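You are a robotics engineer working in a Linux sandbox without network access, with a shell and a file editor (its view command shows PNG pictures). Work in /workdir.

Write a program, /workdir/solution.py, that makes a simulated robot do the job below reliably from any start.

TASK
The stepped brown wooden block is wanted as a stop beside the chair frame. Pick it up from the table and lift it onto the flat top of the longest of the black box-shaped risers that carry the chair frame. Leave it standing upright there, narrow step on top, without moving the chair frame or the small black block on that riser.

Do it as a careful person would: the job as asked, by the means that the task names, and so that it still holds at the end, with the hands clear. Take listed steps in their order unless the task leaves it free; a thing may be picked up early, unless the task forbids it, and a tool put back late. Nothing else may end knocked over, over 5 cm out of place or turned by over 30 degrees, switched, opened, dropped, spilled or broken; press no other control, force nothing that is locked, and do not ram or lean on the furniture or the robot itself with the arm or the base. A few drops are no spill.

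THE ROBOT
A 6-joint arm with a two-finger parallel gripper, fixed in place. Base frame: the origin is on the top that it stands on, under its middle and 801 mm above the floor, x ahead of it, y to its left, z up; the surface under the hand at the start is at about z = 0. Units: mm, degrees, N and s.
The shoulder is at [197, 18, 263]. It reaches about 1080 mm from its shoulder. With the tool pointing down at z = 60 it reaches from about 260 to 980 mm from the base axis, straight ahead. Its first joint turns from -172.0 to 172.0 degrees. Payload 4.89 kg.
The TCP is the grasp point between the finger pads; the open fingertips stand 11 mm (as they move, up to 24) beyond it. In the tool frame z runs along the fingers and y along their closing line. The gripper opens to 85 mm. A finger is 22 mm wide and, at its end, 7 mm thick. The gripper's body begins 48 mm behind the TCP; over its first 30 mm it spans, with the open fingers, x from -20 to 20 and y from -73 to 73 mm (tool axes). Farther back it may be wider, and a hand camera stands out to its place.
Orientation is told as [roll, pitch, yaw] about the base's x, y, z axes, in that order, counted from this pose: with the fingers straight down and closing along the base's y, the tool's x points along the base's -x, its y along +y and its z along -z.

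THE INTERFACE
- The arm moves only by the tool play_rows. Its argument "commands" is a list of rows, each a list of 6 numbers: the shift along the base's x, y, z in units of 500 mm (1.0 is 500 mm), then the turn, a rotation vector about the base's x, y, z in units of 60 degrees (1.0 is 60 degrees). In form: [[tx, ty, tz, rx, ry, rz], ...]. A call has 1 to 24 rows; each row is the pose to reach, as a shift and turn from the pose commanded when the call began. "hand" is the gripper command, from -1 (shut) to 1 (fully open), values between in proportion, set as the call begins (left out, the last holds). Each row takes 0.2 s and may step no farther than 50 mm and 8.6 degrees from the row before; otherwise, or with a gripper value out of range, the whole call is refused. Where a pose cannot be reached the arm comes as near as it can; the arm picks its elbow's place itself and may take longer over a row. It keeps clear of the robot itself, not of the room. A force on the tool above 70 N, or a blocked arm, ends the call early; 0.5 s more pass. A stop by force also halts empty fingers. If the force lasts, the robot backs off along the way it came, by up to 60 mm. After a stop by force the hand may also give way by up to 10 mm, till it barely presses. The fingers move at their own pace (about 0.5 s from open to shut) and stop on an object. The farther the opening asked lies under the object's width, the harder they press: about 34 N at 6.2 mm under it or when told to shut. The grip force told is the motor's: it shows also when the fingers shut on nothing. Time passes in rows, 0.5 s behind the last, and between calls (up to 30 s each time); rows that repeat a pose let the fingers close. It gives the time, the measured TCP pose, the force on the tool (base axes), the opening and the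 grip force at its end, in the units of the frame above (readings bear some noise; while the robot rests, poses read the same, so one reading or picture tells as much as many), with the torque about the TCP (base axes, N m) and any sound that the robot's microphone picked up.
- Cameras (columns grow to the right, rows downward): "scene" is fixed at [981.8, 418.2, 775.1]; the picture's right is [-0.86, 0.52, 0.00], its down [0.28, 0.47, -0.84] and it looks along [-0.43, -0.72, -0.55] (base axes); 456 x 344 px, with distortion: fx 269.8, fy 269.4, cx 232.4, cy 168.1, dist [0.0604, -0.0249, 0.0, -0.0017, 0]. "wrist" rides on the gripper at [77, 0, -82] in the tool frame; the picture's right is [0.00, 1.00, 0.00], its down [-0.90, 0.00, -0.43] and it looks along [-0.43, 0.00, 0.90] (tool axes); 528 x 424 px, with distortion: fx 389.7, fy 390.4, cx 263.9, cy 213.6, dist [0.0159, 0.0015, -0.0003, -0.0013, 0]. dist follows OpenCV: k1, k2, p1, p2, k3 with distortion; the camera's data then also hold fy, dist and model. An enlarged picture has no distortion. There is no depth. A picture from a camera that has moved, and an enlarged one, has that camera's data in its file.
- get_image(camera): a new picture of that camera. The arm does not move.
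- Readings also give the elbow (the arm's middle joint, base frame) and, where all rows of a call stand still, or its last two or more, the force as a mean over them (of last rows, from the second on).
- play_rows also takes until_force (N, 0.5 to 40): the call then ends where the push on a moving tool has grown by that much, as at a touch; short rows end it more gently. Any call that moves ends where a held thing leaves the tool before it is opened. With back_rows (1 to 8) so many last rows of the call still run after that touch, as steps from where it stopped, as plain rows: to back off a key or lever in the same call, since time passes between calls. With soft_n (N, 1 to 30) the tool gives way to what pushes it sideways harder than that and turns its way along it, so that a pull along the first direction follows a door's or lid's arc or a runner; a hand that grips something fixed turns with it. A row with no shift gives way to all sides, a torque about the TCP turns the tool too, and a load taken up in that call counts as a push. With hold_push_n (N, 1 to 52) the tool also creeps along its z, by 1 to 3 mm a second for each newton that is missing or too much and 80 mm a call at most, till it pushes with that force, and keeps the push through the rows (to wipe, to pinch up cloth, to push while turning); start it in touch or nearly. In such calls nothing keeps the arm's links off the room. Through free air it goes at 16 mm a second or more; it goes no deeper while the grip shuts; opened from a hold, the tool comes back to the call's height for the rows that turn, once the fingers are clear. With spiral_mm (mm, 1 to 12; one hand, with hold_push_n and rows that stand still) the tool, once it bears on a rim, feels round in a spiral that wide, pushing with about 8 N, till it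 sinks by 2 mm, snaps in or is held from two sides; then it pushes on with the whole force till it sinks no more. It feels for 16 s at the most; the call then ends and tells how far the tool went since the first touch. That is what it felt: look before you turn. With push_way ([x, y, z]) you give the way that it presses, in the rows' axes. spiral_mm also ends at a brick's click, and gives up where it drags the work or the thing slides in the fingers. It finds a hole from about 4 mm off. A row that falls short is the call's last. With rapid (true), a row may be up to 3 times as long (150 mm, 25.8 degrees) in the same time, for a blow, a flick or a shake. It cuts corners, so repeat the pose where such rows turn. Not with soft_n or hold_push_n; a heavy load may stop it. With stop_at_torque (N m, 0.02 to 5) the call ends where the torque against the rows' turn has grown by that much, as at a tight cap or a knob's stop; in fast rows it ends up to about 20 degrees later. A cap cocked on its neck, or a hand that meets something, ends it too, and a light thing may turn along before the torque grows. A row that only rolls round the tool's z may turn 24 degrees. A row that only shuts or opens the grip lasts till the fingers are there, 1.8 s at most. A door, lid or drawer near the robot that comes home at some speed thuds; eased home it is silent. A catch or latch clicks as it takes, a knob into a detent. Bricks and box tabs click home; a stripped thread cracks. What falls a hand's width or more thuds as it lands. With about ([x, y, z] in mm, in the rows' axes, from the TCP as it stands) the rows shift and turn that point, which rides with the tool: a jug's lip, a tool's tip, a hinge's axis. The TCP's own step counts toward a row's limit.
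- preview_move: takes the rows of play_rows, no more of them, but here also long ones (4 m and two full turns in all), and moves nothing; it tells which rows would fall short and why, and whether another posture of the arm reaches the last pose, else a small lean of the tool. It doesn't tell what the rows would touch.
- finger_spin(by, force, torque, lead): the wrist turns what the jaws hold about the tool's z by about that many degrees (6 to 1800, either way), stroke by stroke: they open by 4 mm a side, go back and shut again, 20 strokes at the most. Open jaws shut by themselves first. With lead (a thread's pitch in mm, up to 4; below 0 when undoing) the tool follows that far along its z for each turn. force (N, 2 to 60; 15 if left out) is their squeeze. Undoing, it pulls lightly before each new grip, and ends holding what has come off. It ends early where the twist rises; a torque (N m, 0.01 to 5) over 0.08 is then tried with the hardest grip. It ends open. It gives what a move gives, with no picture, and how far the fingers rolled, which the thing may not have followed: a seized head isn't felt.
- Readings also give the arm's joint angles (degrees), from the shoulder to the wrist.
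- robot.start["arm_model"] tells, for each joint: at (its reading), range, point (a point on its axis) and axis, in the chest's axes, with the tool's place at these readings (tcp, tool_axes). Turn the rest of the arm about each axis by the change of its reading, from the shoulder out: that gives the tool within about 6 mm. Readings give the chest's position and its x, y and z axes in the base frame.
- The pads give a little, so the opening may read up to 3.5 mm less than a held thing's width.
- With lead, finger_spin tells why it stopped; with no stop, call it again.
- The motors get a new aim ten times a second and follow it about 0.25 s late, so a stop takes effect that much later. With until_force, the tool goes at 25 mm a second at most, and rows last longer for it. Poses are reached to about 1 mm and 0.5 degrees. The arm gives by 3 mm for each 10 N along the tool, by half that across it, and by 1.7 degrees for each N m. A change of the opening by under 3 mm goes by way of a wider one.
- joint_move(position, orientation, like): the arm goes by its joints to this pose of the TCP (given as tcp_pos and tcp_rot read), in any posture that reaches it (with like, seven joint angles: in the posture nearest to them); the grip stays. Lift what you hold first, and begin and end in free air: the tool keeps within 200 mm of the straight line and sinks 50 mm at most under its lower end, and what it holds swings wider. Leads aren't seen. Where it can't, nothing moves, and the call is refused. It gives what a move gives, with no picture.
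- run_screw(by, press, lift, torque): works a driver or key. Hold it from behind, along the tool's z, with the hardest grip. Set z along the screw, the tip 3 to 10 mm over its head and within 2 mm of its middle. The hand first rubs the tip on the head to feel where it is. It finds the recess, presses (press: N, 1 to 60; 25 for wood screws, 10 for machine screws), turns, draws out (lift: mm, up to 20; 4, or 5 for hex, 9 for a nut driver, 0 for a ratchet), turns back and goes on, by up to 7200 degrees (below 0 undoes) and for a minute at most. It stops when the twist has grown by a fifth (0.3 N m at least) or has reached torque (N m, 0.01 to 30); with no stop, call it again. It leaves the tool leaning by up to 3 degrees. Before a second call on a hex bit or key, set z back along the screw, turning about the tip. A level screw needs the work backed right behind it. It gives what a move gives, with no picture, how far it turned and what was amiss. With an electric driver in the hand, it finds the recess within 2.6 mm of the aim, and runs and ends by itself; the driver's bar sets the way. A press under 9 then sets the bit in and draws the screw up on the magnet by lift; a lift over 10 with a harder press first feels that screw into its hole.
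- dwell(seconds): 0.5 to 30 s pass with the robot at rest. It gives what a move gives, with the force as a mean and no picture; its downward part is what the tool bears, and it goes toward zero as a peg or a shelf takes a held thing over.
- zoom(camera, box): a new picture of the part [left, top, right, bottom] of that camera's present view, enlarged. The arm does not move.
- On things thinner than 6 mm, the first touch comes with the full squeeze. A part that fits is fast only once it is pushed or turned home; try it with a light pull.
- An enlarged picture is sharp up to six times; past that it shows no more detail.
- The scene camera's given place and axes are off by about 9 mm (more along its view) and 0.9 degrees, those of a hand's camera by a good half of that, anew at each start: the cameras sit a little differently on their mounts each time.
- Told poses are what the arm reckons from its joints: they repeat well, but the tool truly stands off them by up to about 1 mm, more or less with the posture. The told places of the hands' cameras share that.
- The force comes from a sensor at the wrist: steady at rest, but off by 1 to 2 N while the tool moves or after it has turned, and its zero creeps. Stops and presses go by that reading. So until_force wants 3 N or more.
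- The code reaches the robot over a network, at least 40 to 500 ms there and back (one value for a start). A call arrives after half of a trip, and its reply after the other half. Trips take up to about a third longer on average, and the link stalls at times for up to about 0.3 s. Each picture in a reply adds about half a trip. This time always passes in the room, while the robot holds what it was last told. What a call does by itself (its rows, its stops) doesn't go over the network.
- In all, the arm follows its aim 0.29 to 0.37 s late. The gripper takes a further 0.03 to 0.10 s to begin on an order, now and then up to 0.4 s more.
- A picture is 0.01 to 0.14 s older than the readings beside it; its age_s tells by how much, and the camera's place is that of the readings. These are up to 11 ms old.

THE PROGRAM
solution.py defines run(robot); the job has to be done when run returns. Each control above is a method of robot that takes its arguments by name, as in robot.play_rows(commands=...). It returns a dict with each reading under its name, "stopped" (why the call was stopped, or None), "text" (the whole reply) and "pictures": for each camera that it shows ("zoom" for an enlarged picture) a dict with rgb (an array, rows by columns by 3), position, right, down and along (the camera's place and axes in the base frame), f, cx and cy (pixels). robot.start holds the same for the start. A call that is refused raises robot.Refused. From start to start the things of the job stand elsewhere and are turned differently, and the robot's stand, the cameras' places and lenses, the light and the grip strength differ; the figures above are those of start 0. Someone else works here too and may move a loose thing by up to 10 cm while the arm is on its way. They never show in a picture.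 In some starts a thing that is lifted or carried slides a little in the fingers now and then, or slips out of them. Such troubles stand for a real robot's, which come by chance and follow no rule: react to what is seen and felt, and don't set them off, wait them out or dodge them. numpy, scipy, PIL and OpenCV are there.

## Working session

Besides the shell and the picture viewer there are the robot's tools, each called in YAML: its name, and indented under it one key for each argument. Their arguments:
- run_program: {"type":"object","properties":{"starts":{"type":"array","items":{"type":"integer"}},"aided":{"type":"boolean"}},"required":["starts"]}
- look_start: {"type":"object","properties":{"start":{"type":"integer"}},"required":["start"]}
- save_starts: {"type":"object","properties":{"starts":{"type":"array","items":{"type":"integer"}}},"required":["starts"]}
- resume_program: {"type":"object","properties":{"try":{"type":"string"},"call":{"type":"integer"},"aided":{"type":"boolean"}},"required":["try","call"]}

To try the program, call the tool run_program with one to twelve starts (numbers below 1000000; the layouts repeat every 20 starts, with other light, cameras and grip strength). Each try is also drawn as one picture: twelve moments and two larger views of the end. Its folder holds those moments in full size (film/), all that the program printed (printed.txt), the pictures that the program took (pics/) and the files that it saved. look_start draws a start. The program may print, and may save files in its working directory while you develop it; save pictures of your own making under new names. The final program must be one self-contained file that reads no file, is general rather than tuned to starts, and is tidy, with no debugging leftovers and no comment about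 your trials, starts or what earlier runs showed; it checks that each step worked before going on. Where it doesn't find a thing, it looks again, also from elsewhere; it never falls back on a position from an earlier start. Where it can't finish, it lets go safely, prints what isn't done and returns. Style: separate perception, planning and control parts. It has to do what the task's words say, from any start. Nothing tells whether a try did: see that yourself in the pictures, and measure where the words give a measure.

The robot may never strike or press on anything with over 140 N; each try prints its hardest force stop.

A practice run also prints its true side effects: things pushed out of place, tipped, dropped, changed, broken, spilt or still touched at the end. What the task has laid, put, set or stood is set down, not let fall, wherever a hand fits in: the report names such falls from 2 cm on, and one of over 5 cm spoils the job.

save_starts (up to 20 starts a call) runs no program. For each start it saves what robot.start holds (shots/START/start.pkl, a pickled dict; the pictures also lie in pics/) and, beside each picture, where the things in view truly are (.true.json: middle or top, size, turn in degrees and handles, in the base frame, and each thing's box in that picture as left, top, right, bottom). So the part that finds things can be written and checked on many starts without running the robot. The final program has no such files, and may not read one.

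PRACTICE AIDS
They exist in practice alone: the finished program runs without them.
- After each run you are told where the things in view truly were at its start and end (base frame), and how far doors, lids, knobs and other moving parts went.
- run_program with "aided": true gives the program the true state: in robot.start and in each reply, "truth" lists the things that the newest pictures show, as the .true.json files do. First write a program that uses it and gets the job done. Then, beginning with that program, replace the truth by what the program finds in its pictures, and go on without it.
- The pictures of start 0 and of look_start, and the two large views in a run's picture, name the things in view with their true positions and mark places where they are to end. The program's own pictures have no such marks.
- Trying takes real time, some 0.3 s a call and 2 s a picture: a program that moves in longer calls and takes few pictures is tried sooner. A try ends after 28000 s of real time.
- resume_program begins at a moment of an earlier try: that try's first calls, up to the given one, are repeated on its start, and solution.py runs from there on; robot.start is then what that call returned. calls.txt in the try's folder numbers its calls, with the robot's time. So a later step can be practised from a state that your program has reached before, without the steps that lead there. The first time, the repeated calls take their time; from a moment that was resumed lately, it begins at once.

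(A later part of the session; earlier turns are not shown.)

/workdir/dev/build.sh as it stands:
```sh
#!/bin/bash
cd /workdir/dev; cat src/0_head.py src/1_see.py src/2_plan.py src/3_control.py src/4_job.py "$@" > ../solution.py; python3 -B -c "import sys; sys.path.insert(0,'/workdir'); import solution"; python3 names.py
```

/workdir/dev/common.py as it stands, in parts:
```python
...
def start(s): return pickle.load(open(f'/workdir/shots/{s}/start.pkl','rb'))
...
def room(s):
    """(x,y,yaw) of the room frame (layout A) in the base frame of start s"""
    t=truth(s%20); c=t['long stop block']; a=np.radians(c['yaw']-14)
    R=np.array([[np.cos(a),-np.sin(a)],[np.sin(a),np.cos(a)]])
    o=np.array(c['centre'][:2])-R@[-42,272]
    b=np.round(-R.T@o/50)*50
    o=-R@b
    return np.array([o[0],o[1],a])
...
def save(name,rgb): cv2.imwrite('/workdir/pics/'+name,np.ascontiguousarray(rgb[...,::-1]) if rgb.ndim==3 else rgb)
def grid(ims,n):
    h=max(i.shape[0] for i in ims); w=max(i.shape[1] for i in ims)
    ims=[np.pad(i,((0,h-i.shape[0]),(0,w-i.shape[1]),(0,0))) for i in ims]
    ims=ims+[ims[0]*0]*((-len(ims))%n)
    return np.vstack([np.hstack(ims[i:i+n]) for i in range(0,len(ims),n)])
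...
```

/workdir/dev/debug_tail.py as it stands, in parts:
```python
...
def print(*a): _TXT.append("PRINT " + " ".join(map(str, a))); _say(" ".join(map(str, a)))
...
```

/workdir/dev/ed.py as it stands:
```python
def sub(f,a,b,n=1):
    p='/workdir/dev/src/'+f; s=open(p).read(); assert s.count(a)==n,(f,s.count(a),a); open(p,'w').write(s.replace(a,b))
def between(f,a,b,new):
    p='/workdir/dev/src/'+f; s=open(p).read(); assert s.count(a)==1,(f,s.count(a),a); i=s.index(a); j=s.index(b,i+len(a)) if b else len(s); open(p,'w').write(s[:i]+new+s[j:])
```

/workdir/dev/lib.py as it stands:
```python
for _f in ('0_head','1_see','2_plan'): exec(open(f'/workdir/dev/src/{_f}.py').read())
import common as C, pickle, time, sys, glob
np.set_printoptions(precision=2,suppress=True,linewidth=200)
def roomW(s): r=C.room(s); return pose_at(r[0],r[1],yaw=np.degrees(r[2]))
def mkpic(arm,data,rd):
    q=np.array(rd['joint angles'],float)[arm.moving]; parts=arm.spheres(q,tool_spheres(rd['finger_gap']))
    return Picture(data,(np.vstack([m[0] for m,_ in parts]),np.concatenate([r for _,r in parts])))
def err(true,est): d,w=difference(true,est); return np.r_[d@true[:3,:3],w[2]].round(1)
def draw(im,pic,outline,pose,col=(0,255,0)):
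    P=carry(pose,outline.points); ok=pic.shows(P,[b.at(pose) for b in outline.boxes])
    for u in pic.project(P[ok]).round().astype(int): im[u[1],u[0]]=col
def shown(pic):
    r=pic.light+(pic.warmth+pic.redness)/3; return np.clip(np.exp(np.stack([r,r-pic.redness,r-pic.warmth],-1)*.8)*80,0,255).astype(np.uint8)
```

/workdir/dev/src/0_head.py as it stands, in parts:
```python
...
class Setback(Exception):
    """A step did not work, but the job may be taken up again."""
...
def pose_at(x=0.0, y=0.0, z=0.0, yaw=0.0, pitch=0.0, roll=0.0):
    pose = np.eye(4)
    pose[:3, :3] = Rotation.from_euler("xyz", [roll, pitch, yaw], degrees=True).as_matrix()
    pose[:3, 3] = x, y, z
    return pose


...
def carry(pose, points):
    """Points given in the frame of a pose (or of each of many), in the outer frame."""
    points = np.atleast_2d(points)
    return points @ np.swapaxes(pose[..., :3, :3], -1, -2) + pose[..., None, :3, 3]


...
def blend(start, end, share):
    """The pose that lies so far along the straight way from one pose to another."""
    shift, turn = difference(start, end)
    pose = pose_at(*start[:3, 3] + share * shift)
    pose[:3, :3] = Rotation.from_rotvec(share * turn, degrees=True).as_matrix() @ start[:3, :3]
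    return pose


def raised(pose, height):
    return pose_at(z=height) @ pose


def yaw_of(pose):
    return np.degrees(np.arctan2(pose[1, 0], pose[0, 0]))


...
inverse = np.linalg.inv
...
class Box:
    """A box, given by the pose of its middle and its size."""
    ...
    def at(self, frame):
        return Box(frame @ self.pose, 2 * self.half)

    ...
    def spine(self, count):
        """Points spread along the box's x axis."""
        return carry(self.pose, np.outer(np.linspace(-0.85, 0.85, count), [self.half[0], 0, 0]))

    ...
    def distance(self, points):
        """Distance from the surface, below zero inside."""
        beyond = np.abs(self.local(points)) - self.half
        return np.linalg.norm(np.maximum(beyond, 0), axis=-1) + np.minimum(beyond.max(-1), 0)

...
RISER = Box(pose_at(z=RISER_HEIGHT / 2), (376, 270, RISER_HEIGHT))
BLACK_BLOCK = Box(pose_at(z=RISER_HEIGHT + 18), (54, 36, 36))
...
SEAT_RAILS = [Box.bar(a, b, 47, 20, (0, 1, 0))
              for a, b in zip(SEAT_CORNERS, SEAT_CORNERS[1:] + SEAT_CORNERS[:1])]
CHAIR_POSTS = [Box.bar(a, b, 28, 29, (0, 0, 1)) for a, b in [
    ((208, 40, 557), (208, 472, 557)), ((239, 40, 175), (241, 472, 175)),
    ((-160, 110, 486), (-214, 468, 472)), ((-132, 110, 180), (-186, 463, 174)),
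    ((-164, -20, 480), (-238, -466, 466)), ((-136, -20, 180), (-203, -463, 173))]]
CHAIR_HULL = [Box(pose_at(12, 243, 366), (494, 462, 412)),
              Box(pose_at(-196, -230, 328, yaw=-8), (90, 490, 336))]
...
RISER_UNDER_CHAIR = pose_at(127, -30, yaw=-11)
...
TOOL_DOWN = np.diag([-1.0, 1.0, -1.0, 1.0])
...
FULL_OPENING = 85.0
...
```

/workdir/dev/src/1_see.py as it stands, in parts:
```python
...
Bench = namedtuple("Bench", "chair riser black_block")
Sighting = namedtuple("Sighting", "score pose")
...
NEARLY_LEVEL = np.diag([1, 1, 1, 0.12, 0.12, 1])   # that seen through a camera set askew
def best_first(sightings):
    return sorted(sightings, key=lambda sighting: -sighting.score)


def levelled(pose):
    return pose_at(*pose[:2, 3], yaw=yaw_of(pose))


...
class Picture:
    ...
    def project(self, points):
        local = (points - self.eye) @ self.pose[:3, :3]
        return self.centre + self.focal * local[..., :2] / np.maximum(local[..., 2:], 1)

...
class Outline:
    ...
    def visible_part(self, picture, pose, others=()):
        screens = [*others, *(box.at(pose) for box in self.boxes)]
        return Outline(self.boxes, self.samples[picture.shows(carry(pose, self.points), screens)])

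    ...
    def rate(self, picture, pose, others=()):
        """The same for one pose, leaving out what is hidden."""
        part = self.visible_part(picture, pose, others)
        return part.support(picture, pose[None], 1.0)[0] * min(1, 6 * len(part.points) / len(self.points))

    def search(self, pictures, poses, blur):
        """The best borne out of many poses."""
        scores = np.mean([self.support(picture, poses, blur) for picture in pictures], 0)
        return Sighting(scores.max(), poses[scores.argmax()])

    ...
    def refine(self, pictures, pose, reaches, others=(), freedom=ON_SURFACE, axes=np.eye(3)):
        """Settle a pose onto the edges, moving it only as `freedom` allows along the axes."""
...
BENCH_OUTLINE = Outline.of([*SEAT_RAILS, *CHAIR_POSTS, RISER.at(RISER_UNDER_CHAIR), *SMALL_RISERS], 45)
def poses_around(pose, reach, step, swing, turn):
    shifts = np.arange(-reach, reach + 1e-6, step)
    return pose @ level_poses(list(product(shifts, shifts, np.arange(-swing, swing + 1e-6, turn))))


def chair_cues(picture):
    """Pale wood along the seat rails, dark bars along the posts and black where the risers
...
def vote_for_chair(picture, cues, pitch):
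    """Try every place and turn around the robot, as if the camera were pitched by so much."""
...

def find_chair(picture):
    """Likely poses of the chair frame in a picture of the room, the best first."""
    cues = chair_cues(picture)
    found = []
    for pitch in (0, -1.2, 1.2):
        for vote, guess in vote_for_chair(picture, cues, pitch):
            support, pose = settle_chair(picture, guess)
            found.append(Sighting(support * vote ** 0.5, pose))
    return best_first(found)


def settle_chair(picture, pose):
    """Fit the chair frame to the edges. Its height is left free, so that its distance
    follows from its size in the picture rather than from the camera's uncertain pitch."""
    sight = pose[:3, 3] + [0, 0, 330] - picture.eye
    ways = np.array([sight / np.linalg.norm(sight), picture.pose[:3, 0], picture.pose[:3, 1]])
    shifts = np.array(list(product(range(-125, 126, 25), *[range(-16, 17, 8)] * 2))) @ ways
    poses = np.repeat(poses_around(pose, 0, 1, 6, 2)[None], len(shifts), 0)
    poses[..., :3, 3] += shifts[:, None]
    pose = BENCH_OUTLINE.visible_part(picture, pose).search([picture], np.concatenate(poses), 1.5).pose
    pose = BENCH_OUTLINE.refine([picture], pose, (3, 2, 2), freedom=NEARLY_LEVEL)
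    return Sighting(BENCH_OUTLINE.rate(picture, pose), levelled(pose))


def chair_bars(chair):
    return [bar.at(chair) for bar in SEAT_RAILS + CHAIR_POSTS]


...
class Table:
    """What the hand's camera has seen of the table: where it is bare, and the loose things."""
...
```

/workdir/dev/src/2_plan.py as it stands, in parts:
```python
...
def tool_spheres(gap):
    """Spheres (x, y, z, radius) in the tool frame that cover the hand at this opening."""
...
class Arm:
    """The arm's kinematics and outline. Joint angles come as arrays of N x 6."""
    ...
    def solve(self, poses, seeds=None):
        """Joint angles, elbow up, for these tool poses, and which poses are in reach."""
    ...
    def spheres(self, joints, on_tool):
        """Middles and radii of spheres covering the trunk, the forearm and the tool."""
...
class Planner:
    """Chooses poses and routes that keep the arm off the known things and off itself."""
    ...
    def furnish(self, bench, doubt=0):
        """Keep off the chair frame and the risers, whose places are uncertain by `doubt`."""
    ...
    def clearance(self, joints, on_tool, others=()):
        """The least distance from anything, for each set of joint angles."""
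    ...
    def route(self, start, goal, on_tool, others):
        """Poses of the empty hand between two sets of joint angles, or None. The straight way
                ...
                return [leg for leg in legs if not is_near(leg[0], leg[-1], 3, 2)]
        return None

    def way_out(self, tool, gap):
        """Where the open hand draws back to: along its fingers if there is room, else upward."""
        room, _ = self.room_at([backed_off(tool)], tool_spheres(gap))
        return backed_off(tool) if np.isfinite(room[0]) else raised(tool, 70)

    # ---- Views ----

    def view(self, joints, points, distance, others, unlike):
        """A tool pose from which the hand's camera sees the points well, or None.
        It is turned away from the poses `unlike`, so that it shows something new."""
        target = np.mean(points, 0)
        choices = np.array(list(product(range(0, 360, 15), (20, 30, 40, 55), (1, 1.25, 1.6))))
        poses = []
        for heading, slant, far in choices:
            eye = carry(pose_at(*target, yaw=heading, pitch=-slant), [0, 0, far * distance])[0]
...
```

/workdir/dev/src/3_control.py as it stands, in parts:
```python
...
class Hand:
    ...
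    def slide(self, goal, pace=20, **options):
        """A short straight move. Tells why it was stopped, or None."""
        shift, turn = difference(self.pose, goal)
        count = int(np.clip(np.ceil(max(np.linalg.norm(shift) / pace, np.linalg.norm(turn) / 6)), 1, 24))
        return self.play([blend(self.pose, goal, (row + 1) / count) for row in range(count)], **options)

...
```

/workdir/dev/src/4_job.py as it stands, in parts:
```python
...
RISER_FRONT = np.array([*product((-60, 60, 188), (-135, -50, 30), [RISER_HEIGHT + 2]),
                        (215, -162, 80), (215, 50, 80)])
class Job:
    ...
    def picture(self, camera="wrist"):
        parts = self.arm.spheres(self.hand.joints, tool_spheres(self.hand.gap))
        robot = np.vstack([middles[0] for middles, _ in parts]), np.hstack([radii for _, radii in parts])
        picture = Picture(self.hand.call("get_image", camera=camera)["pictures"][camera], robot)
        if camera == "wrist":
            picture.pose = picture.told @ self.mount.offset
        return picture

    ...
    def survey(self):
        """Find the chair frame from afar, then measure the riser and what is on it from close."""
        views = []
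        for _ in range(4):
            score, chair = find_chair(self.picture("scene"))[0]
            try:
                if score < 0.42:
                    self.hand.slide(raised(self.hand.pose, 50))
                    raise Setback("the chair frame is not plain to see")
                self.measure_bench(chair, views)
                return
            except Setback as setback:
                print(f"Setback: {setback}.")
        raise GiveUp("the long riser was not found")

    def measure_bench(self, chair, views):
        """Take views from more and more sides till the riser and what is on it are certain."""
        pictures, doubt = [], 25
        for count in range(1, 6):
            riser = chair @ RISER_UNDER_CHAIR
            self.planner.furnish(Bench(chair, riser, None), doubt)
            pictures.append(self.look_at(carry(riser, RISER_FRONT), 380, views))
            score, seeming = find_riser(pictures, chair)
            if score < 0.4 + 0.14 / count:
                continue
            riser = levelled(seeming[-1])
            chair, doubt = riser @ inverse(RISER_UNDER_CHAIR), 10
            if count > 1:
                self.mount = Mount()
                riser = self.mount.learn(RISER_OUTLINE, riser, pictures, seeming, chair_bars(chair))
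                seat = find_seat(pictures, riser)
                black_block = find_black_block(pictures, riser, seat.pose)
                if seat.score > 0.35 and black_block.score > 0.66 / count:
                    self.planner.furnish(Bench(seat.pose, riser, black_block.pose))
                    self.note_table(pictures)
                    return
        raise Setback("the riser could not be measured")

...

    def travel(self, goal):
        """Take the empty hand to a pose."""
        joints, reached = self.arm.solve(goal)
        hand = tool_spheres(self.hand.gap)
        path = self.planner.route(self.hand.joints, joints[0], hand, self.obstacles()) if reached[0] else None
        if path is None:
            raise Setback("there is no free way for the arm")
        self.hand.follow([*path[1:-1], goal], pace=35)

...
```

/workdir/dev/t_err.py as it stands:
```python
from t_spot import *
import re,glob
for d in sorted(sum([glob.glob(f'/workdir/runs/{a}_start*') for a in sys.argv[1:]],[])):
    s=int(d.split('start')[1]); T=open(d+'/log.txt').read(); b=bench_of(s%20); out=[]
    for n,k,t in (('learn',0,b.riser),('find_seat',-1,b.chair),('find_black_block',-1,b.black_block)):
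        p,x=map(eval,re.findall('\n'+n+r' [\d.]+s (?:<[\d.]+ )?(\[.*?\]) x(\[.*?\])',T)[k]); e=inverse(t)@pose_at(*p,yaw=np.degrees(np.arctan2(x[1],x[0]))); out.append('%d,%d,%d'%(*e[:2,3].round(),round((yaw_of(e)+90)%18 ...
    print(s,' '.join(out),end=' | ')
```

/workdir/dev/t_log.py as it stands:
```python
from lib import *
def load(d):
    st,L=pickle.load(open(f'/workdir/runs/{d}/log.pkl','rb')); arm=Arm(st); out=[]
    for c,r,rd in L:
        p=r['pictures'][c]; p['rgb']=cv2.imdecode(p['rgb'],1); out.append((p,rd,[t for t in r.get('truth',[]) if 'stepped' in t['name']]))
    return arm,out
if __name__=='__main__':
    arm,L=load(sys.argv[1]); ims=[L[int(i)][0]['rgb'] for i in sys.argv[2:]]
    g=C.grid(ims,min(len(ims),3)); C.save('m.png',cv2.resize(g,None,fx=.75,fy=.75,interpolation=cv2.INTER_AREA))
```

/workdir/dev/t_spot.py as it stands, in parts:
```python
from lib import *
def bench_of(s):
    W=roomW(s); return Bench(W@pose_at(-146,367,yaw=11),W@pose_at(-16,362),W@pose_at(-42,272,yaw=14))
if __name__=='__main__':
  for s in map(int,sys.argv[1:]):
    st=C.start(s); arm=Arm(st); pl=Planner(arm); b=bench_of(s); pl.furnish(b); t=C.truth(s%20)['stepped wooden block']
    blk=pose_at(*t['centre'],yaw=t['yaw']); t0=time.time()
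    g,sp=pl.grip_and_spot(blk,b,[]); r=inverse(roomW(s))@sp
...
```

```bash
cd /workdir/dev; python3 t_err.py 021; echo; python3 - <<'EOF'
import pickle
st,L=pickle.load(open('/workdir/runs/021_start35/log.pkl','rb'))
print([(k,[t['centre'][:2] for t in r.get('truth',[]) if 'chair' in t['name']]) for k,(c,r,rd) in enumerate(L)])
EOF
grep -e "^#" -e find_chair ../runs/021_start35/log.txt | sed 's/ TRUE.*//; s/gap=[0-9.]* //' | cut -c1-150 | head -16
```

```text
30 -3,0,0 18,-6,0 -3,0,0 | 31 0,1,-1 9,0,-1 -2,2,1 | 33 0,0,0 0,1,-1 0,0,0 | 35 -1,0,0 14,0,0 -1,-1,1 | 36 -1,2,0 8,2,-1 -2,1,2 | 37 1,2,-1 4,4,-2 -1,2,0 | 41 -1,0,0 8,0,-1 -2,-1,0 | 42 -2,1,-1 -2,0,1 -3,2,0 | 45 -1,0,-1 8,1,-1 -3,0,0 | 46 -2,1,0 10,-2,-1 -3,1,1 | 
[(0, [[444.0, -611.0]]), (1, [[433.0, -603.0]]), (2, [[433.0, -603.0]]), (3, [[433.0, -603.0]]), (4, [[433.0, -603.0]]), (5, [[433.0, -603.0]]), (6, [[433.0, -603.0]]), (7, [[433.0, -603.0]]), (8, [[433.0, -603.0]]), (9, [[433.0, -603.0]]), (10, [[433.0, -603.0]]), (11, [[433.0, -603.0]]), (12, [[433.0, -603.0]]), (13, [[433.0, -603.0]]), (14, [[433.0, -603.0]])]
#1 picture 0 scene
find_chair 9.3s [<0.60 [456.4, -611.5, 0.0] x[-0.84, 0.55, 0.0] up[0.0, 0.0, 1.0]>, <0.60 [457.1, -609.5, 0.0] x[-0.84, 0.55, 0.0] up[0.0, 0.0, 1.0]>]
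#2 t=9.1 rows=9 {} pos=[233.4, -311.7, 490.7] q=[-88, -27, 0, 106, 86, 84, -43] F=[-0.9, 0.6, -0.6]  
#3 picture 1 wrist
#4 t=15.5 rows=14 {} pos=[401.8, -285.1, 490.5] q=[-52, -10, 0, 94, 88, 99, 67] F=[-3.1, 1.7, -1.7]  
#5 picture 2 wrist
#6 picture 3 scene
#7 t=27.2 rows=14 {} pos=[514.7, 50.2, 215.9] q=[-6, 2, 0, 126, 134, 98, 53] F=[-0.7, 1.2, -0.9]  
#8 picture 4 wrist
#9 t=32.5 rows=14 {} pos=[571.7, 32.8, 184.8] q=[-8, 16, 0, 112, 122, 97, 127] F=[-2.5, 1.9, -1.2]  
#10 picture 5 wrist
#11 t=44.8 rows=18 {} pos=[546.0, 9.5, 122.7] q=[-15, 17, 0, 125, 141, 90, 19] F=[-0.7, 1.1, -0.7]  
#12 t=46.4 rows=3 {'hand': 0.46} pos=[546.0, 9.5, 122.6] q=[-15, 17, 0, 125, 141, 90, 19] F=[-1.3, 0.3, -0.4]  
#13 picture 6 wrist
#14 t=51.0 rows=5 {'until_force': 8} pos=[545.9, 9.5, 37.0] q=[-15, 29, 0, 127, 156, 90, 19] F=[-0.2, -0.4, 0.7]  
#15 picture 7 wrist
```

```bash
cd /workdir/dev; ls ../runs/021_start35/film | head -4; python3 - <<'EOF'
from t_log import *
from t_spot import bench_of
import glob
for s in (35,15,55,14,34):
    st=C.start(s); arm=Arm(st); b=bench_of(s%20); q=np.array(st['joint angles'])[arm.moving]
    parts=arm.spheres(q,tool_spheres(85)); M=np.vstack([m[0] for m,_ in parts]); R=np.hstack([r for _,r in parts])
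    D=np.array([x.distance(M)-R for x in chair_bars(b.chair)]); i,j=np.unravel_index(D.argmin(),D.shape)
    print(s,st['tcp_pos'],st['tcp_rot'],q,'gap to chair %.0f'%D.min(),i,j-len(M),M[j].round(),carry(inverse(b.chair),M[j]).round())
F=sorted(glob.glob('/workdir/runs/021_start35/film/*'))[:2]; ims=[cv2.resize(cv2.imread(f)[...,::-1],(528,424)) for f in F]+[C.start(35)['pictures']['wrist']['rgb']]
C.save('m.png',cv2.resize(C.grid(ims,3),None,fx=.75,fy=.75,interpolation=cv2.INTER_AREA))
EOF
```

```text
00_0s.png
01_0s.png
02_9s.png
03_23s.png
35 [369.7, -527.9, 407.7] [0.0, 0.0, 0.0] [-72.3  14.5  79.1  93.6  90.  -72.3] gap to chair -5 1 -11 [ 285. -528.  503.] [[178.  21. 503.]]
15 [473.7, -108.1, 419.8] [0.0, 0.0, 0.0] [-32.9 -11.6 104.2  92.6  90.  -32.9] gap to chair 314 1 -23 [ 313. -173.  662.] [[ 354. -289.  662.]]
55 [405.1, -360.1, 340.4] [0.1, 0.0, 0.0] [-61.8   0.4 105.1 105.5  90.  -61.8] gap to chair 131 1 -23 [ 233. -339.  583.] [[ 327. -106.  583.]]
14 [232.5, -414.4, 370.9] [0.0, 0.0, 0.0] [-84.8  -7.7 108.2 100.5  90.  -84.8] gap to chair 15 1 -7 [ 232. -471.  401.] [[254.   4. 401.]]
34 [550.3, -80.8, 444.6] [0.0, 0.0, 0.0] [-25.   -1.8  92.   90.2  90.  -25. ] gap to chair 351 2 -23 [ 400. -167.  687.] [[ 285. -342.  687.]]
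```

View /workdir/pics/m.png

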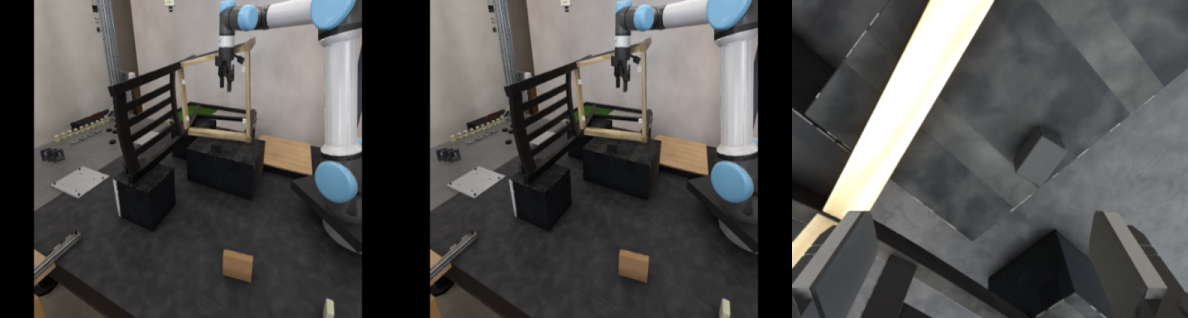

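```bash
cd /workdir/dev; cat > /tmp/e9.py <<'EOF'
import sys; sys.path.insert(0,'/workdir/dev')
from ed import *
sub('2_plan.py','''    # ---- Views ----
''','''    def step_back(self, tool, joints):
        """If the hand is close to something: the pose to which it best draws straight back."""
        hand = tool_spheres(FULL_OPENING)
        lack = self.ROOMY - self.clearance(joints, hand)[0]
        if lack < 10:
            return None
        ways = np.array([pose_at(yaw=heading, pitch=-rise)[:3, 0]
                         for heading, rise in product(range(0, 360, 10), (-20, 0, 20, 45, 80))])
        worth, joints = 0, np.tile(joints, (len(ways), 1))
        for length in np.linspace(0, min(lack + 10, 130), 6)[1:]:
            tools = np.array([pose_at(*length * way) for way in ways]) @ tool
            joints, reached = self.arm.solve(tools, joints)
            worth = worth + np.where(reached, self.clearance(joints, hand), -1000) / length
        return tools[worth.argmax()]

    # ---- Views ----
''')
sub('4_job.py','''            self.planner.furnish(Bench(chair, riser, None), doubt)
''','''            self.planner.furnish(Bench(chair, riser, None), doubt)
            if count == 1:
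                self.step_back()
''')
sub('4_job.py','''    def travel(self, goal):''','''    def step_back(self):
        """Ease the hand away from whatever it may stand close to."""
        goal = self.planner.step_back(self.hand.pose, self.hand.joints)
        start = self.hand.pose
        if goal is not None and self.hand.slide(goal, until_force=5):
            self.hand.slide(start)
            raise Setback("the hand touched something as it drew back")

    def travel(self, goal):''')
EOF
python3 /tmp/e9.py; ./build.sh debug_tail.py
cat > t_first.py <<'EOF'
from t_spot import *
import os
def chair_of(s,st,arm):
    f=f'/tmp/chair_{s}.pkl'
    if not os.path.exists(f): pickle.dump(tuple(find_chair(mkpic(arm,st['pictures']['scene'],st))[0]),open(f,'wb'))
    return pickle.load(open(f,'rb'))
a,z=map(int,sys.argv[1:3]); worst=[]; errs=[]
for s in range(a,z):
    st=C.start(s); arm=Arm(st); b=bench_of(s%20); pl=Planner(arm,Table()); sc,ch=chair_of(s,st,arm); riser=ch@RISER_UNDER_CHAIR; pl.furnish(Bench(ch,riser,None),25)
    solid=chair_bars(b.chair)+[CHAIR_HULL[1].at(b.chair),Box(b.chair@pose_at(12,270,366),(494,400,412)),RISER.at(b.riser),BLACK_BLOCK.at(b.black_block)]; H=tool_spheres(85)
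    def gaps(poses,q):
        out=[]
        for p in poses:
            q=arm.solve(p,q)[0][0]; parts=arm.spheres(q,H); M=np.vstack([m[0] for m,_ in parts]); R=np.hstack([r for _,r in parts]); out.append(min((x.distance(M)-R).min() for x in solid))
        return np.array(out),q
    r=st['tcp_rot']; tool=pose_at(*st['tcp_pos'],r[2],r[1],r[0])@TOOL_DOWN; q=np.array(st['joint angles'])[arm.moving]
    g=pl.step_back(tool,q); g1,q=gaps([tool] if g is None else [blend(tool,g,t) for t in np.linspace(0,1,12)],q)
    v=pl.view(q,carry(riser,RISER_FRONT),380,[],[]); path=None if v is None else pl.route(q,arm.solve(v)[0][0],H,[])
    g2=np.array([-99]) if path is None else gaps(path[::2],q)[0]; e=inverse(b.chair)@ch; errs.append([sc,np.hypot(*e[:2,3]),abs(yaw_of(e))])
    if min(g1.min(),g2.min())<30: print(s,'start %d min %d end %d | route min %d'%(g1[0],g1.min(),g1[-1],g2.min()),'at',carry(inverse(b.chair),tool[:3,3])[0].round(),'way',None if g is None else (b.chair[:3,:3].T@(g-tool)[:3,3]).round(),flush=True)
print(np.percentile(errs,[0,50,100],axis=0).round(2).tolist())
EOF
(timeout 570 python3 t_first.py 0 50 > /tmp/a.txt & timeout 570 python3 t_first.py 50 100 > /tmp/b.txt; wait); cat /tmp/a.txt /tmp/b.txt
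```

```text
Traceback (most recent call last):
  File "/workdir/dev/t_first.py", line 18, in <module>
    v=pl.view(q,carry(riser,RISER_FRONT),380,[],[]); path=None if v is None else pl.route(q,arm.solve(v)[0][0],H,[])
                            ^^^^^^^^^^^
NameError: name 'RISER_FRONT' is not defined
Traceback (most recent call last):
  File "/workdir/dev/t_first.py", line 18, in <module>
    v=pl.view(q,carry(riser,RISER_FRONT),380,[],[]); path=None if v is None else pl.route(q,arm.solve(v)[0][0],H,[])
                            ^^^^^^^^^^^
NameError: name 'RISER_FRONT' is not defined
```

```bash
cd /workdir/dev; sed -i "2i exec(open('/workdir/dev/src/4_job.py').read())" t_first.py; (timeout 570 python3 t_first.py 0 50 > /tmp/a.txt & timeout 570 python3 t_first.py 50 100 > /tmp/b.txt; wait); cat /tmp/a.txt /tmp/b.txt
```

```text
0 start 15 min 15 end 107 | route min 107 at [218. -54. 442.] way [ 23. -94.   0.]
14 start 15 min 15 end 101 | route min 101 at [285. -44. 371.] way [  6. -93.   0.]
23 start 18 min 18 end 79 | route min 79 at [122. -67. 353.] way [ 28. -63.  25.]
35 start -5 min -5 end 96 | route min 96 at [108. -26. 408.] way [   8. -119.    0.]
47 start 18 min 18 end 89 | route min 89 at [222. -57. 379.] way [ 32. -72.   0.]
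[[0.51, 2.32, 0.0], [0.64, 13.25, 0.43], [0.78, 33.8, 3.22]]
80 start 22 min 22 end 125 | route min 125 at [191. -56. 376.] way [   8. -113.    0.]
94 start 16 min 16 end 83 | route min 83 at [297. -23. 345.] way [79. -8.  0.]
[[0.51, 1.92, 0.0], [0.64, 14.3, 0.44], [0.73, 94.21, 4.68]]
```

save_starts:
  starts: [100,101,102,103,104,105,106,107,108,109,110,111,112,113,114,115,116,117,118,119]

```text
shots/100: start.pkl, pics/000_scene.true.json, pics/000_wrist.true.json
shots/101: start.pkl, pics/000_scene.true.json, pics/000_wrist.true.json
shots/102: start.pkl, pics/000_scene.true.json, pics/000_wrist.true.json
shots/103: start.pkl, pics/000_scene.true.json, pics/000_wrist.true.json
shots/104: start.pkl, pics/000_scene.true.json, pics/000_wrist.true.json
shots/105: start.pkl, pics/000_scene.true.json, pics/000_wrist.true.json
shots/106: start.pkl, pics/000_scene.true.json, pics/000_wrist.true.json
shots/107: start.pkl, pics/000_scene.true.json, pics/000_wrist.true.json
shots/108: start.pkl, pics/000_scene.true.json, pics/000_wrist.true.json
shots/109: start.pkl, pics/000_scene.true.json, pics/000_wrist.true.json
shots/110: start.pkl, pics/000_scene.true.json, pics/000_wrist.true.json
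shots/111: start.pkl, pics/000_scene.true.json, pics/000_wrist.true.json
shots/112: start.pkl, pics/000_scene.true.json, pics/000_wrist.true.json
shots/113: start.pkl, pics/000_scene.true.json, pics/000_wrist.true.json
shots/114: start.pkl, pics/000_scene.true.json, pics/000_wrist.true.json
shots/115: start.pkl, pics/000_scene.true.json, pics/000_wrist.true.json
shots/116: start.pkl, pics/000_scene.true.json, pics/000_wrist.true.json
shots/117: start.pkl, pics/000_scene.true.json, pics/000_wrist.true.json
shots/118: start.pkl, pics/000_scene.true.json, pics/000_wrist.true.json
shots/119: start.pkl, pics/000_scene.true.json, pics/000_wrist.true.json
```

save_starts:
  starts: [120,121,122,123,124,125,126,127,128,129,130,131,132,133,134,135,136,137,138,139]

```text
shots/120: start.pkl, pics/000_scene.true.json, pics/000_wrist.true.json
shots/121: start.pkl, pics/000_scene.true.json, pics/000_wrist.true.json
shots/122: start.pkl, pics/000_scene.true.json, pics/000_wrist.true.json
shots/123: start.pkl, pics/000_scene.true.json, pics/000_wrist.true.json
shots/124: start.pkl, pics/000_scene.true.json, pics/000_wrist.true.json
shots/125: start.pkl, pics/000_scene.true.json, pics/000_wrist.true.json
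shots/126: start.pkl, pics/000_scene.true.json, pics/000_wrist.true.json
shots/127: start.pkl, pics/000_scene.true.json, pics/000_wrist.true.json
shots/128: start.pkl, pics/000_scene.true.json, pics/000_wrist.true.json
shots/129: start.pkl, pics/000_scene.true.json, pics/000_wrist.true.json
shots/130: start.pkl, pics/000_scene.true.json, pics/000_wrist.true.json
shots/131: start.pkl, pics/000_scene.true.json, pics/000_wrist.true.json
shots/132: start.pkl, pics/000_scene.true.json, pics/000_wrist.true.json
shots/133: start.pkl, pics/000_scene.true.json, pics/000_wrist.true.json
shots/134: start.pkl, pics/000_scene.true.json, pics/000_wrist.true.json
shots/135: start.pkl, pics/000_scene.true.json, pics/000_wrist.true.json
shots/136: start.pkl, pics/000_scene.true.json, pics/000_wrist.true.json
shots/137: start.pkl, pics/000_scene.true.json, pics/000_wrist.true.json
shots/138: start.pkl, pics/000_scene.true.json, pics/000_wrist.true.json
shots/139: start.pkl, pics/000_scene.true.json, pics/000_wrist.true.json
```

save_starts:
  starts: [140,141,142,143,144,145,146,147,148,149,150,151,152,153,154,155,156,157,158,159]

```text
shots/140: start.pkl, pics/000_scene.true.json, pics/000_wrist.true.json
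shots/141: start.pkl, pics/000_scene.true.json, pics/000_wrist.true.json
shots/142: start.pkl, pics/000_scene.true.json, pics/000_wrist.true.json
shots/143: start.pkl, pics/000_scene.true.json, pics/000_wrist.true.json
shots/144: start.pkl, pics/000_scene.true.json, pics/000_wrist.true.json
shots/145: start.pkl, pics/000_scene.true.json, pics/000_wrist.true.json
shots/146: start.pkl, pics/000_scene.true.json, pics/000_wrist.true.json
shots/147: start.pkl, pics/000_scene.true.json, pics/000_wrist.true.json
shots/148: start.pkl, pics/000_scene.true.json, pics/000_wrist.true.json
shots/149: start.pkl, pics/000_scene.true.json, pics/000_wrist.true.json
shots/150: start.pkl, pics/000_scene.true.json, pics/000_wrist.true.json
shots/151: start.pkl, pics/000_scene.true.json, pics/000_wrist.true.json
shots/152: start.pkl, pics/000_scene.true.json, pics/000_wrist.true.json
shots/153: start.pkl, pics/000_scene.true.json, pics/000_wrist.true.json
shots/154: start.pkl, pics/000_scene.true.json, pics/000_wrist.true.json
shots/155: start.pkl, pics/000_scene.true.json, pics/000_wrist.true.json
shots/156: start.pkl, pics/000_scene.true.json, pics/000_wrist.true.json
shots/157: start.pkl, pics/000_scene.true.json, pics/000_wrist.true.json
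shots/158: start.pkl, pics/000_scene.true.json, pics/000_wrist.true.json
shots/159: start.pkl, pics/000_scene.true.json, pics/000_wrist.true.json
```

save_starts:
  starts: [160,161,162,163,164,165,166,167,168,169,170,171,172,173,174,175,176,177,178,179]

```text
shots/160: start.pkl, pics/000_scene.true.json, pics/000_wrist.true.json
shots/161: start.pkl, pics/000_scene.true.json, pics/000_wrist.true.json
shots/162: start.pkl, pics/000_scene.true.json, pics/000_wrist.true.json
shots/163: start.pkl, pics/000_scene.true.json, pics/000_wrist.true.json
shots/164: start.pkl, pics/000_scene.true.json, pics/000_wrist.true.json
shots/165: start.pkl, pics/000_scene.true.json, pics/000_wrist.true.json
shots/166: start.pkl, pics/000_scene.true.json, pics/000_wrist.true.json
shots/167: start.pkl, pics/000_scene.true.json, pics/000_wrist.true.json
shots/168: start.pkl, pics/000_scene.true.json, pics/000_wrist.true.json
shots/169: start.pkl, pics/000_scene.true.json, pics/000_wrist.true.json
shots/170: start.pkl, pics/000_scene.true.json, pics/000_wrist.true.json
shots/171: start.pkl, pics/000_scene.true.json, pics/000_wrist.true.json
shots/172: start.pkl, pics/000_scene.true.json, pics/000_wrist.true.json
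shots/173: start.pkl, pics/000_scene.true.json, pics/000_wrist.true.json
shots/174: start.pkl, pics/000_scene.true.json, pics/000_wrist.true.json
shots/175: start.pkl, pics/000_scene.true.json, pics/000_wrist.true.json
shots/176: start.pkl, pics/000_scene.true.json, pics/000_wrist.true.json
shots/177: start.pkl, pics/000_scene.true.json, pics/000_wrist.true.json
shots/178: start.pkl, pics/000_scene.true.json, pics/000_wrist.true.json
shots/179: start.pkl, pics/000_scene.true.json, pics/000_wrist.true.json
```

save_starts:
  starts: [180,181,182,183,184,185,186,187,188,189,190,191,192,193,194,195,196,197,198,199]

```text
shots/180: start.pkl, pics/000_scene.true.json, pics/000_wrist.true.json
shots/181: start.pkl, pics/000_scene.true.json, pics/000_wrist.true.json
shots/182: start.pkl, pics/000_scene.true.json, pics/000_wrist.true.json
shots/183: start.pkl, pics/000_scene.true.json, pics/000_wrist.true.json
shots/184: start.pkl, pics/000_scene.true.json, pics/000_wrist.true.json
shots/185: start.pkl, pics/000_scene.true.json, pics/000_wrist.true.json
shots/186: start.pkl, pics/000_scene.true.json, pics/000_wrist.true.json
shots/187: start.pkl, pics/000_scene.true.json, pics/000_wrist.true.json
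shots/188: start.pkl, pics/000_scene.true.json, pics/000_wrist.true.json
shots/189: start.pkl, pics/000_scene.true.json, pics/000_wrist.true.json
shots/190: start.pkl, pics/000_scene.true.json, pics/000_wrist.true.json
shots/191: start.pkl, pics/000_scene.true.json, pics/000_wrist.true.json
shots/192: start.pkl, pics/000_scene.true.json, pics/000_wrist.true.json
shots/193: start.pkl, pics/000_scene.true.json, pics/000_wrist.true.json
shots/194: start.pkl, pics/000_scene.true.json, pics/000_wrist.true.json
shots/195: start.pkl, pics/000_scene.true.json, pics/000_wrist.true.json
shots/196: start.pkl, pics/000_scene.true.json, pics/000_wrist.true.json
shots/197: start.pkl, pics/000_scene.true.json, pics/000_wrist.true.json
shots/198: start.pkl, pics/000_scene.true.json, pics/000_wrist.true.json
shots/199: start.pkl, pics/000_scene.true.json, pics/000_wrist.true.json
```

```bash
cd /workdir/dev; sed -i 's/^    if min(g1.min/    if errs[-1][1]>40 or sc<.5: print(s,"CHAIR",np.round(errs[-1],2),e[:2,3].round())\n&/' t_first.py; (timeout 570 python3 t_first.py 100 150 > /tmp/a.txt & timeout 570 python3 t_first.py 150 200 > /tmp/b.txt; wait); cat /tmp/a.txt /tmp/b.txt; python3 t_first.py 50 100 | grep CHAIR
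```

```text
112 start 9 min 9 end 82 | route min 82 at [230. -49. 377.] way [ 32. -73.   0.]
117 CHAIR [ 0.57 71.27  1.52] [-67.  24.]
125 CHAIR [ 0.66 44.28  1.7 ] [-13. -42.]
128 CHAIR [ 0.49 80.98  0.13] [-24. -77.]
135 start 15 min 15 end 99 | route min 99 at [311.  -2. 346.] way [ 69. -50.   0.]
142 CHAIR [  0.45 465.02   4.44] [-449. -123.]
142 start 92 min 92 end 92 | route min -55 at [ 493. -712.  369.] way None
[[0.45, 0.53, 0.01], [0.64, 13.72, 0.45], [0.74, 465.02, 4.44]]
152 CHAIR [ 0.77 47.16  1.55] [-31. -35.]
159 start 14 min 14 end 78 | route min 78 at [272. -49. 442.] way [  5. -66.   0.]
171 CHAIR [ 0.65 44.59  1.12] [ 25. -37.]
175 start 17 min 17 end 93 | route min 93 at [291. -34. 396.] way [88. -9.  0.]
[[0.53, 2.35, 0.0], [0.62, 17.11, 0.44], [0.77, 47.16, 5.31]]
54 CHAIR [ 0.58 41.28  0.07] [-8. 41.]
62 CHAIR [ 0.51 94.21  4.68] [-90. -29.]
91 CHAIR [ 0.66 42.23  1.65] [-16. -39.]
```

```bash
cd /workdir/dev; cat > t_ch3.py <<'EOF'
from t_spot import *
ims=[]
for s in map(int,sys.argv[1:]):
    st=C.start(s); arm=Arm(st); b=bench_of(s%20); pic=mkpic(arm,st['pictures']['scene'],st); F=find_chair(pic)
    f=lambda x:'%.2f(%d,%d,%d)'%(x.score,*(inverse(b.chair)@x.pose)[:2,3],yaw_of(inverse(b.chair)@x.pose))
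    print(s,' '.join(map(f,F[:6])),'| from truth',f(settle_chair(pic,b.chair)))
    im=cv2.resize(np.uint8(255*(st['pictures']['scene']['rgb']/255)**.7),None,fx=1.3,fy=1.3)
    for p,c in ((F[0].pose,(255,0,0)),(b.chair,(0,255,0))):
        for u in pic.project(carry(p,np.vstack([x.spine(7) for x in SEAT_RAILS+CHAIR_POSTS]))): cv2.circle(im,tuple(np.int32(u*1.3).tolist()),1,c,-1)
    ims.append(im)
C.save('m.png',C.grid(ims,2))
EOF
python3 t_ch3.py 142 128 62 117
```

```text
142 0.45(-448,-122,4) 0.44(-34,-37,5) 0.44(-58,44,-169) 0.41(-55,-83,5) 0.41(-68,42,-169) 0.40(-58,56,-173) | from truth 0.75(-5,-12,0)
128 0.49(-23,-77,0) 0.45(-32,-100,5) 0.44(-64,-66,5) 0.40(-104,-80,9) 0.39(32,47,-172) 0.35(-34,27,-170) | from truth 0.66(-10,-30,2)
62 0.51(-89,-28,-4) 0.51(-150,-56,-6) 0.49(-136,-47,-7) 0.43(-664,-500,28) 0.40(-1049,-757,28) 0.39(-1061,-717,28) | from truth 0.75(0,2,0)
117 0.57(-67,23,1) 0.55(-562,314,-20) 0.55(-544,308,-20) 0.54(-521,299,-20) 0.53(-229,183,-19) 0.53(-496,289,-20) | from truth 0.60(-65,21,1)
```

View /workdir/pics/m.png

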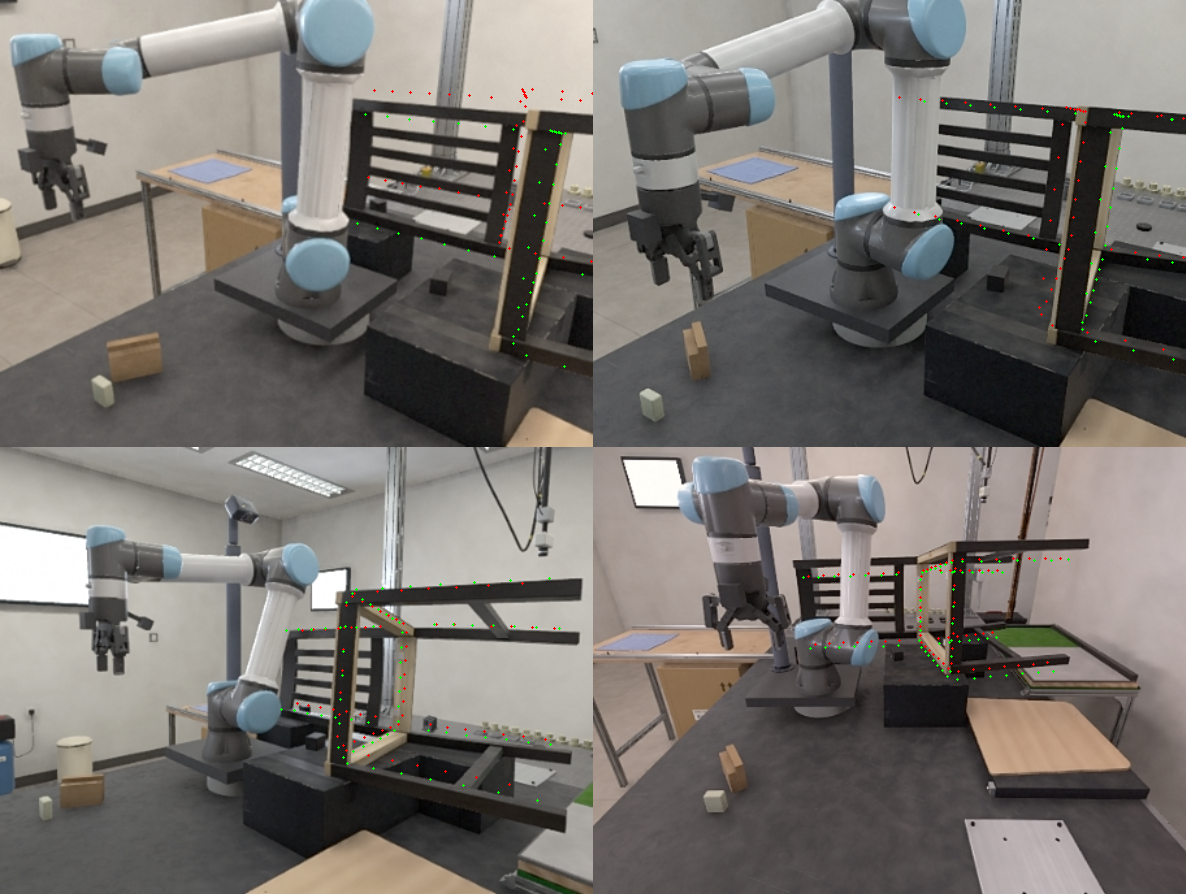

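```bash
cd /workdir/dev; cat > /tmp/e10.py <<'EOF'
import sys; sys.path.insert(0,'/workdir/dev')
from ed import *
between('1_see.py','def find_chair(picture):','def chair_bars','''def find_chair(picture):
    """The chair frame in a picture of the room. Of many guesses, ever fewer are fitted further."""
    cues = chair_cues(picture)
    guesses = [(vote, vote, pose) for pitch in (0, -1.2, 1.2)
               for vote, pose in vote_for_chair(picture, cues, pitch)]
    for kept, reach in ((len(guesses), 16), (5, 40), (2, 16)):
        fits = [(vote, settle_chair(picture, pose, reach)) for _, vote, pose in guesses[:kept]]
        guesses = sorted(((support * vote ** 0.5, vote, pose) for vote, (support, pose) in fits),
                         key=lambda guess: -guess[0])
    score, _, pose = guesses[0]
    return Sighting(score, levelled(pose))


def settle_chair(picture, guess, reach):
    """Fit the chair frame to edges within reach to the side. Its height is left free, so that its
    distance follows from its size in the picture rather than from the camera's uncertain pitch."""
    sight = guess[:3, 3] + [0, 0, 330] - picture.eye
    ways = np.array([sight / np.linalg.norm(sight), picture.pose[:3, 0], picture.pose[:3, 1]])
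    shifts = np.array(list(product(range(-125, 126, 25), range(-reach, reach + 1, 8), range(-16, 17, 8))))
    poses = np.repeat(poses_around(levelled(guess), 0, 1, 6, 2)[None], len(shifts), 0)
    poses[..., :3, 3] = guess[:3, 3] + (shifts @ ways)[:, None]
    found = BENCH_OUTLINE.visible_part(picture, guess).search([picture], np.concatenate(poses), 1.5).pose
    fits = [BENCH_OUTLINE.refine([picture], pose, (3, 2, 2), freedom=NEARLY_LEVEL) for pose in (guess, found)]
    return best_first(Sighting(BENCH_OUTLINE.rate(picture, pose), pose) for pose in fits)[0]


''')
sub('4_job.py','find_chair(self.picture("scene"))[0]','find_chair(self.picture("scene"))')
EOF
python3 /tmp/e10.py; ./build.sh debug_tail.py; rm /tmp/chair_*.pkl; sed -i "s/st))\[0\]),open/st))),open/; s/errs\[-1\]\[1\]>40 or sc<.5:/errs[-1][1]>45 or sc<.54:/; s/g2.min())<30/g2.min())<min(30,g1[0]-1)/" t_first.py
(python3 t_first.py 0 100 > /tmp/a.txt & python3 t_first.py 100 200 > /tmp/b.txt; wait); cat /tmp/a.txt /tmp/b.txt
```

```text
Still running in the background as job /tmp/bash_jobs.1000/89e3fca11100 (pid 7039).
```

```bash
cat /tmp/bash_jobs.1000/89e3fca11100/stdout /tmp/bash_jobs.1000/89e3fca11100/stderr
```

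```text
[[0.54, 1.89, 0.0], [0.65, 13.42, 0.4], [0.78, 42.2, 1.7]]
101 CHAIR [0.54 6.17 0.13] [6. 0.]
152 CHAIR [ 0.78 47.69  1.58] [-31. -37.]
188 CHAIR [0.54 2.58 0.33] [-1.  2.]
193 CHAIR [0.54 6.06 0.38] [ 6. -2.]
196 CHAIR [ 0.5  30.25  4.17] [ 14. -27.]
[[0.5, 0.29, 0.0], [0.64, 14.81, 0.44], [0.78, 47.69, 4.5]]
```

```bash
cd /workdir/dev; python3 - <<'EOF'
import sys; sys.path.insert(0,'/workdir/dev')
from ed import *
sub('4_job.py','self.hand.slide(raised(self.hand.pose, 50))\n                    raise','self.hand.slide(raised(self.hand.pose, 50), until_force=5)\n                    raise')
EOF
./build.sh debug_tail.py; (python3 sim.py 35 & python3 sim.py 142; wait)
```

```text
142  OK [46.0, 319.0, 197.0] {'room': 24, 'riser': 35, 'block': 7, '-fall': 0, '-tip': 0} 32s [upright>riser] DONE
35  OK [56.0, 302.0, 197.0] {'room': -4, 'riser': 18, 'block': 7, '-fall': 0, '-tip': 0} 37s [upright>riser] DONE
```

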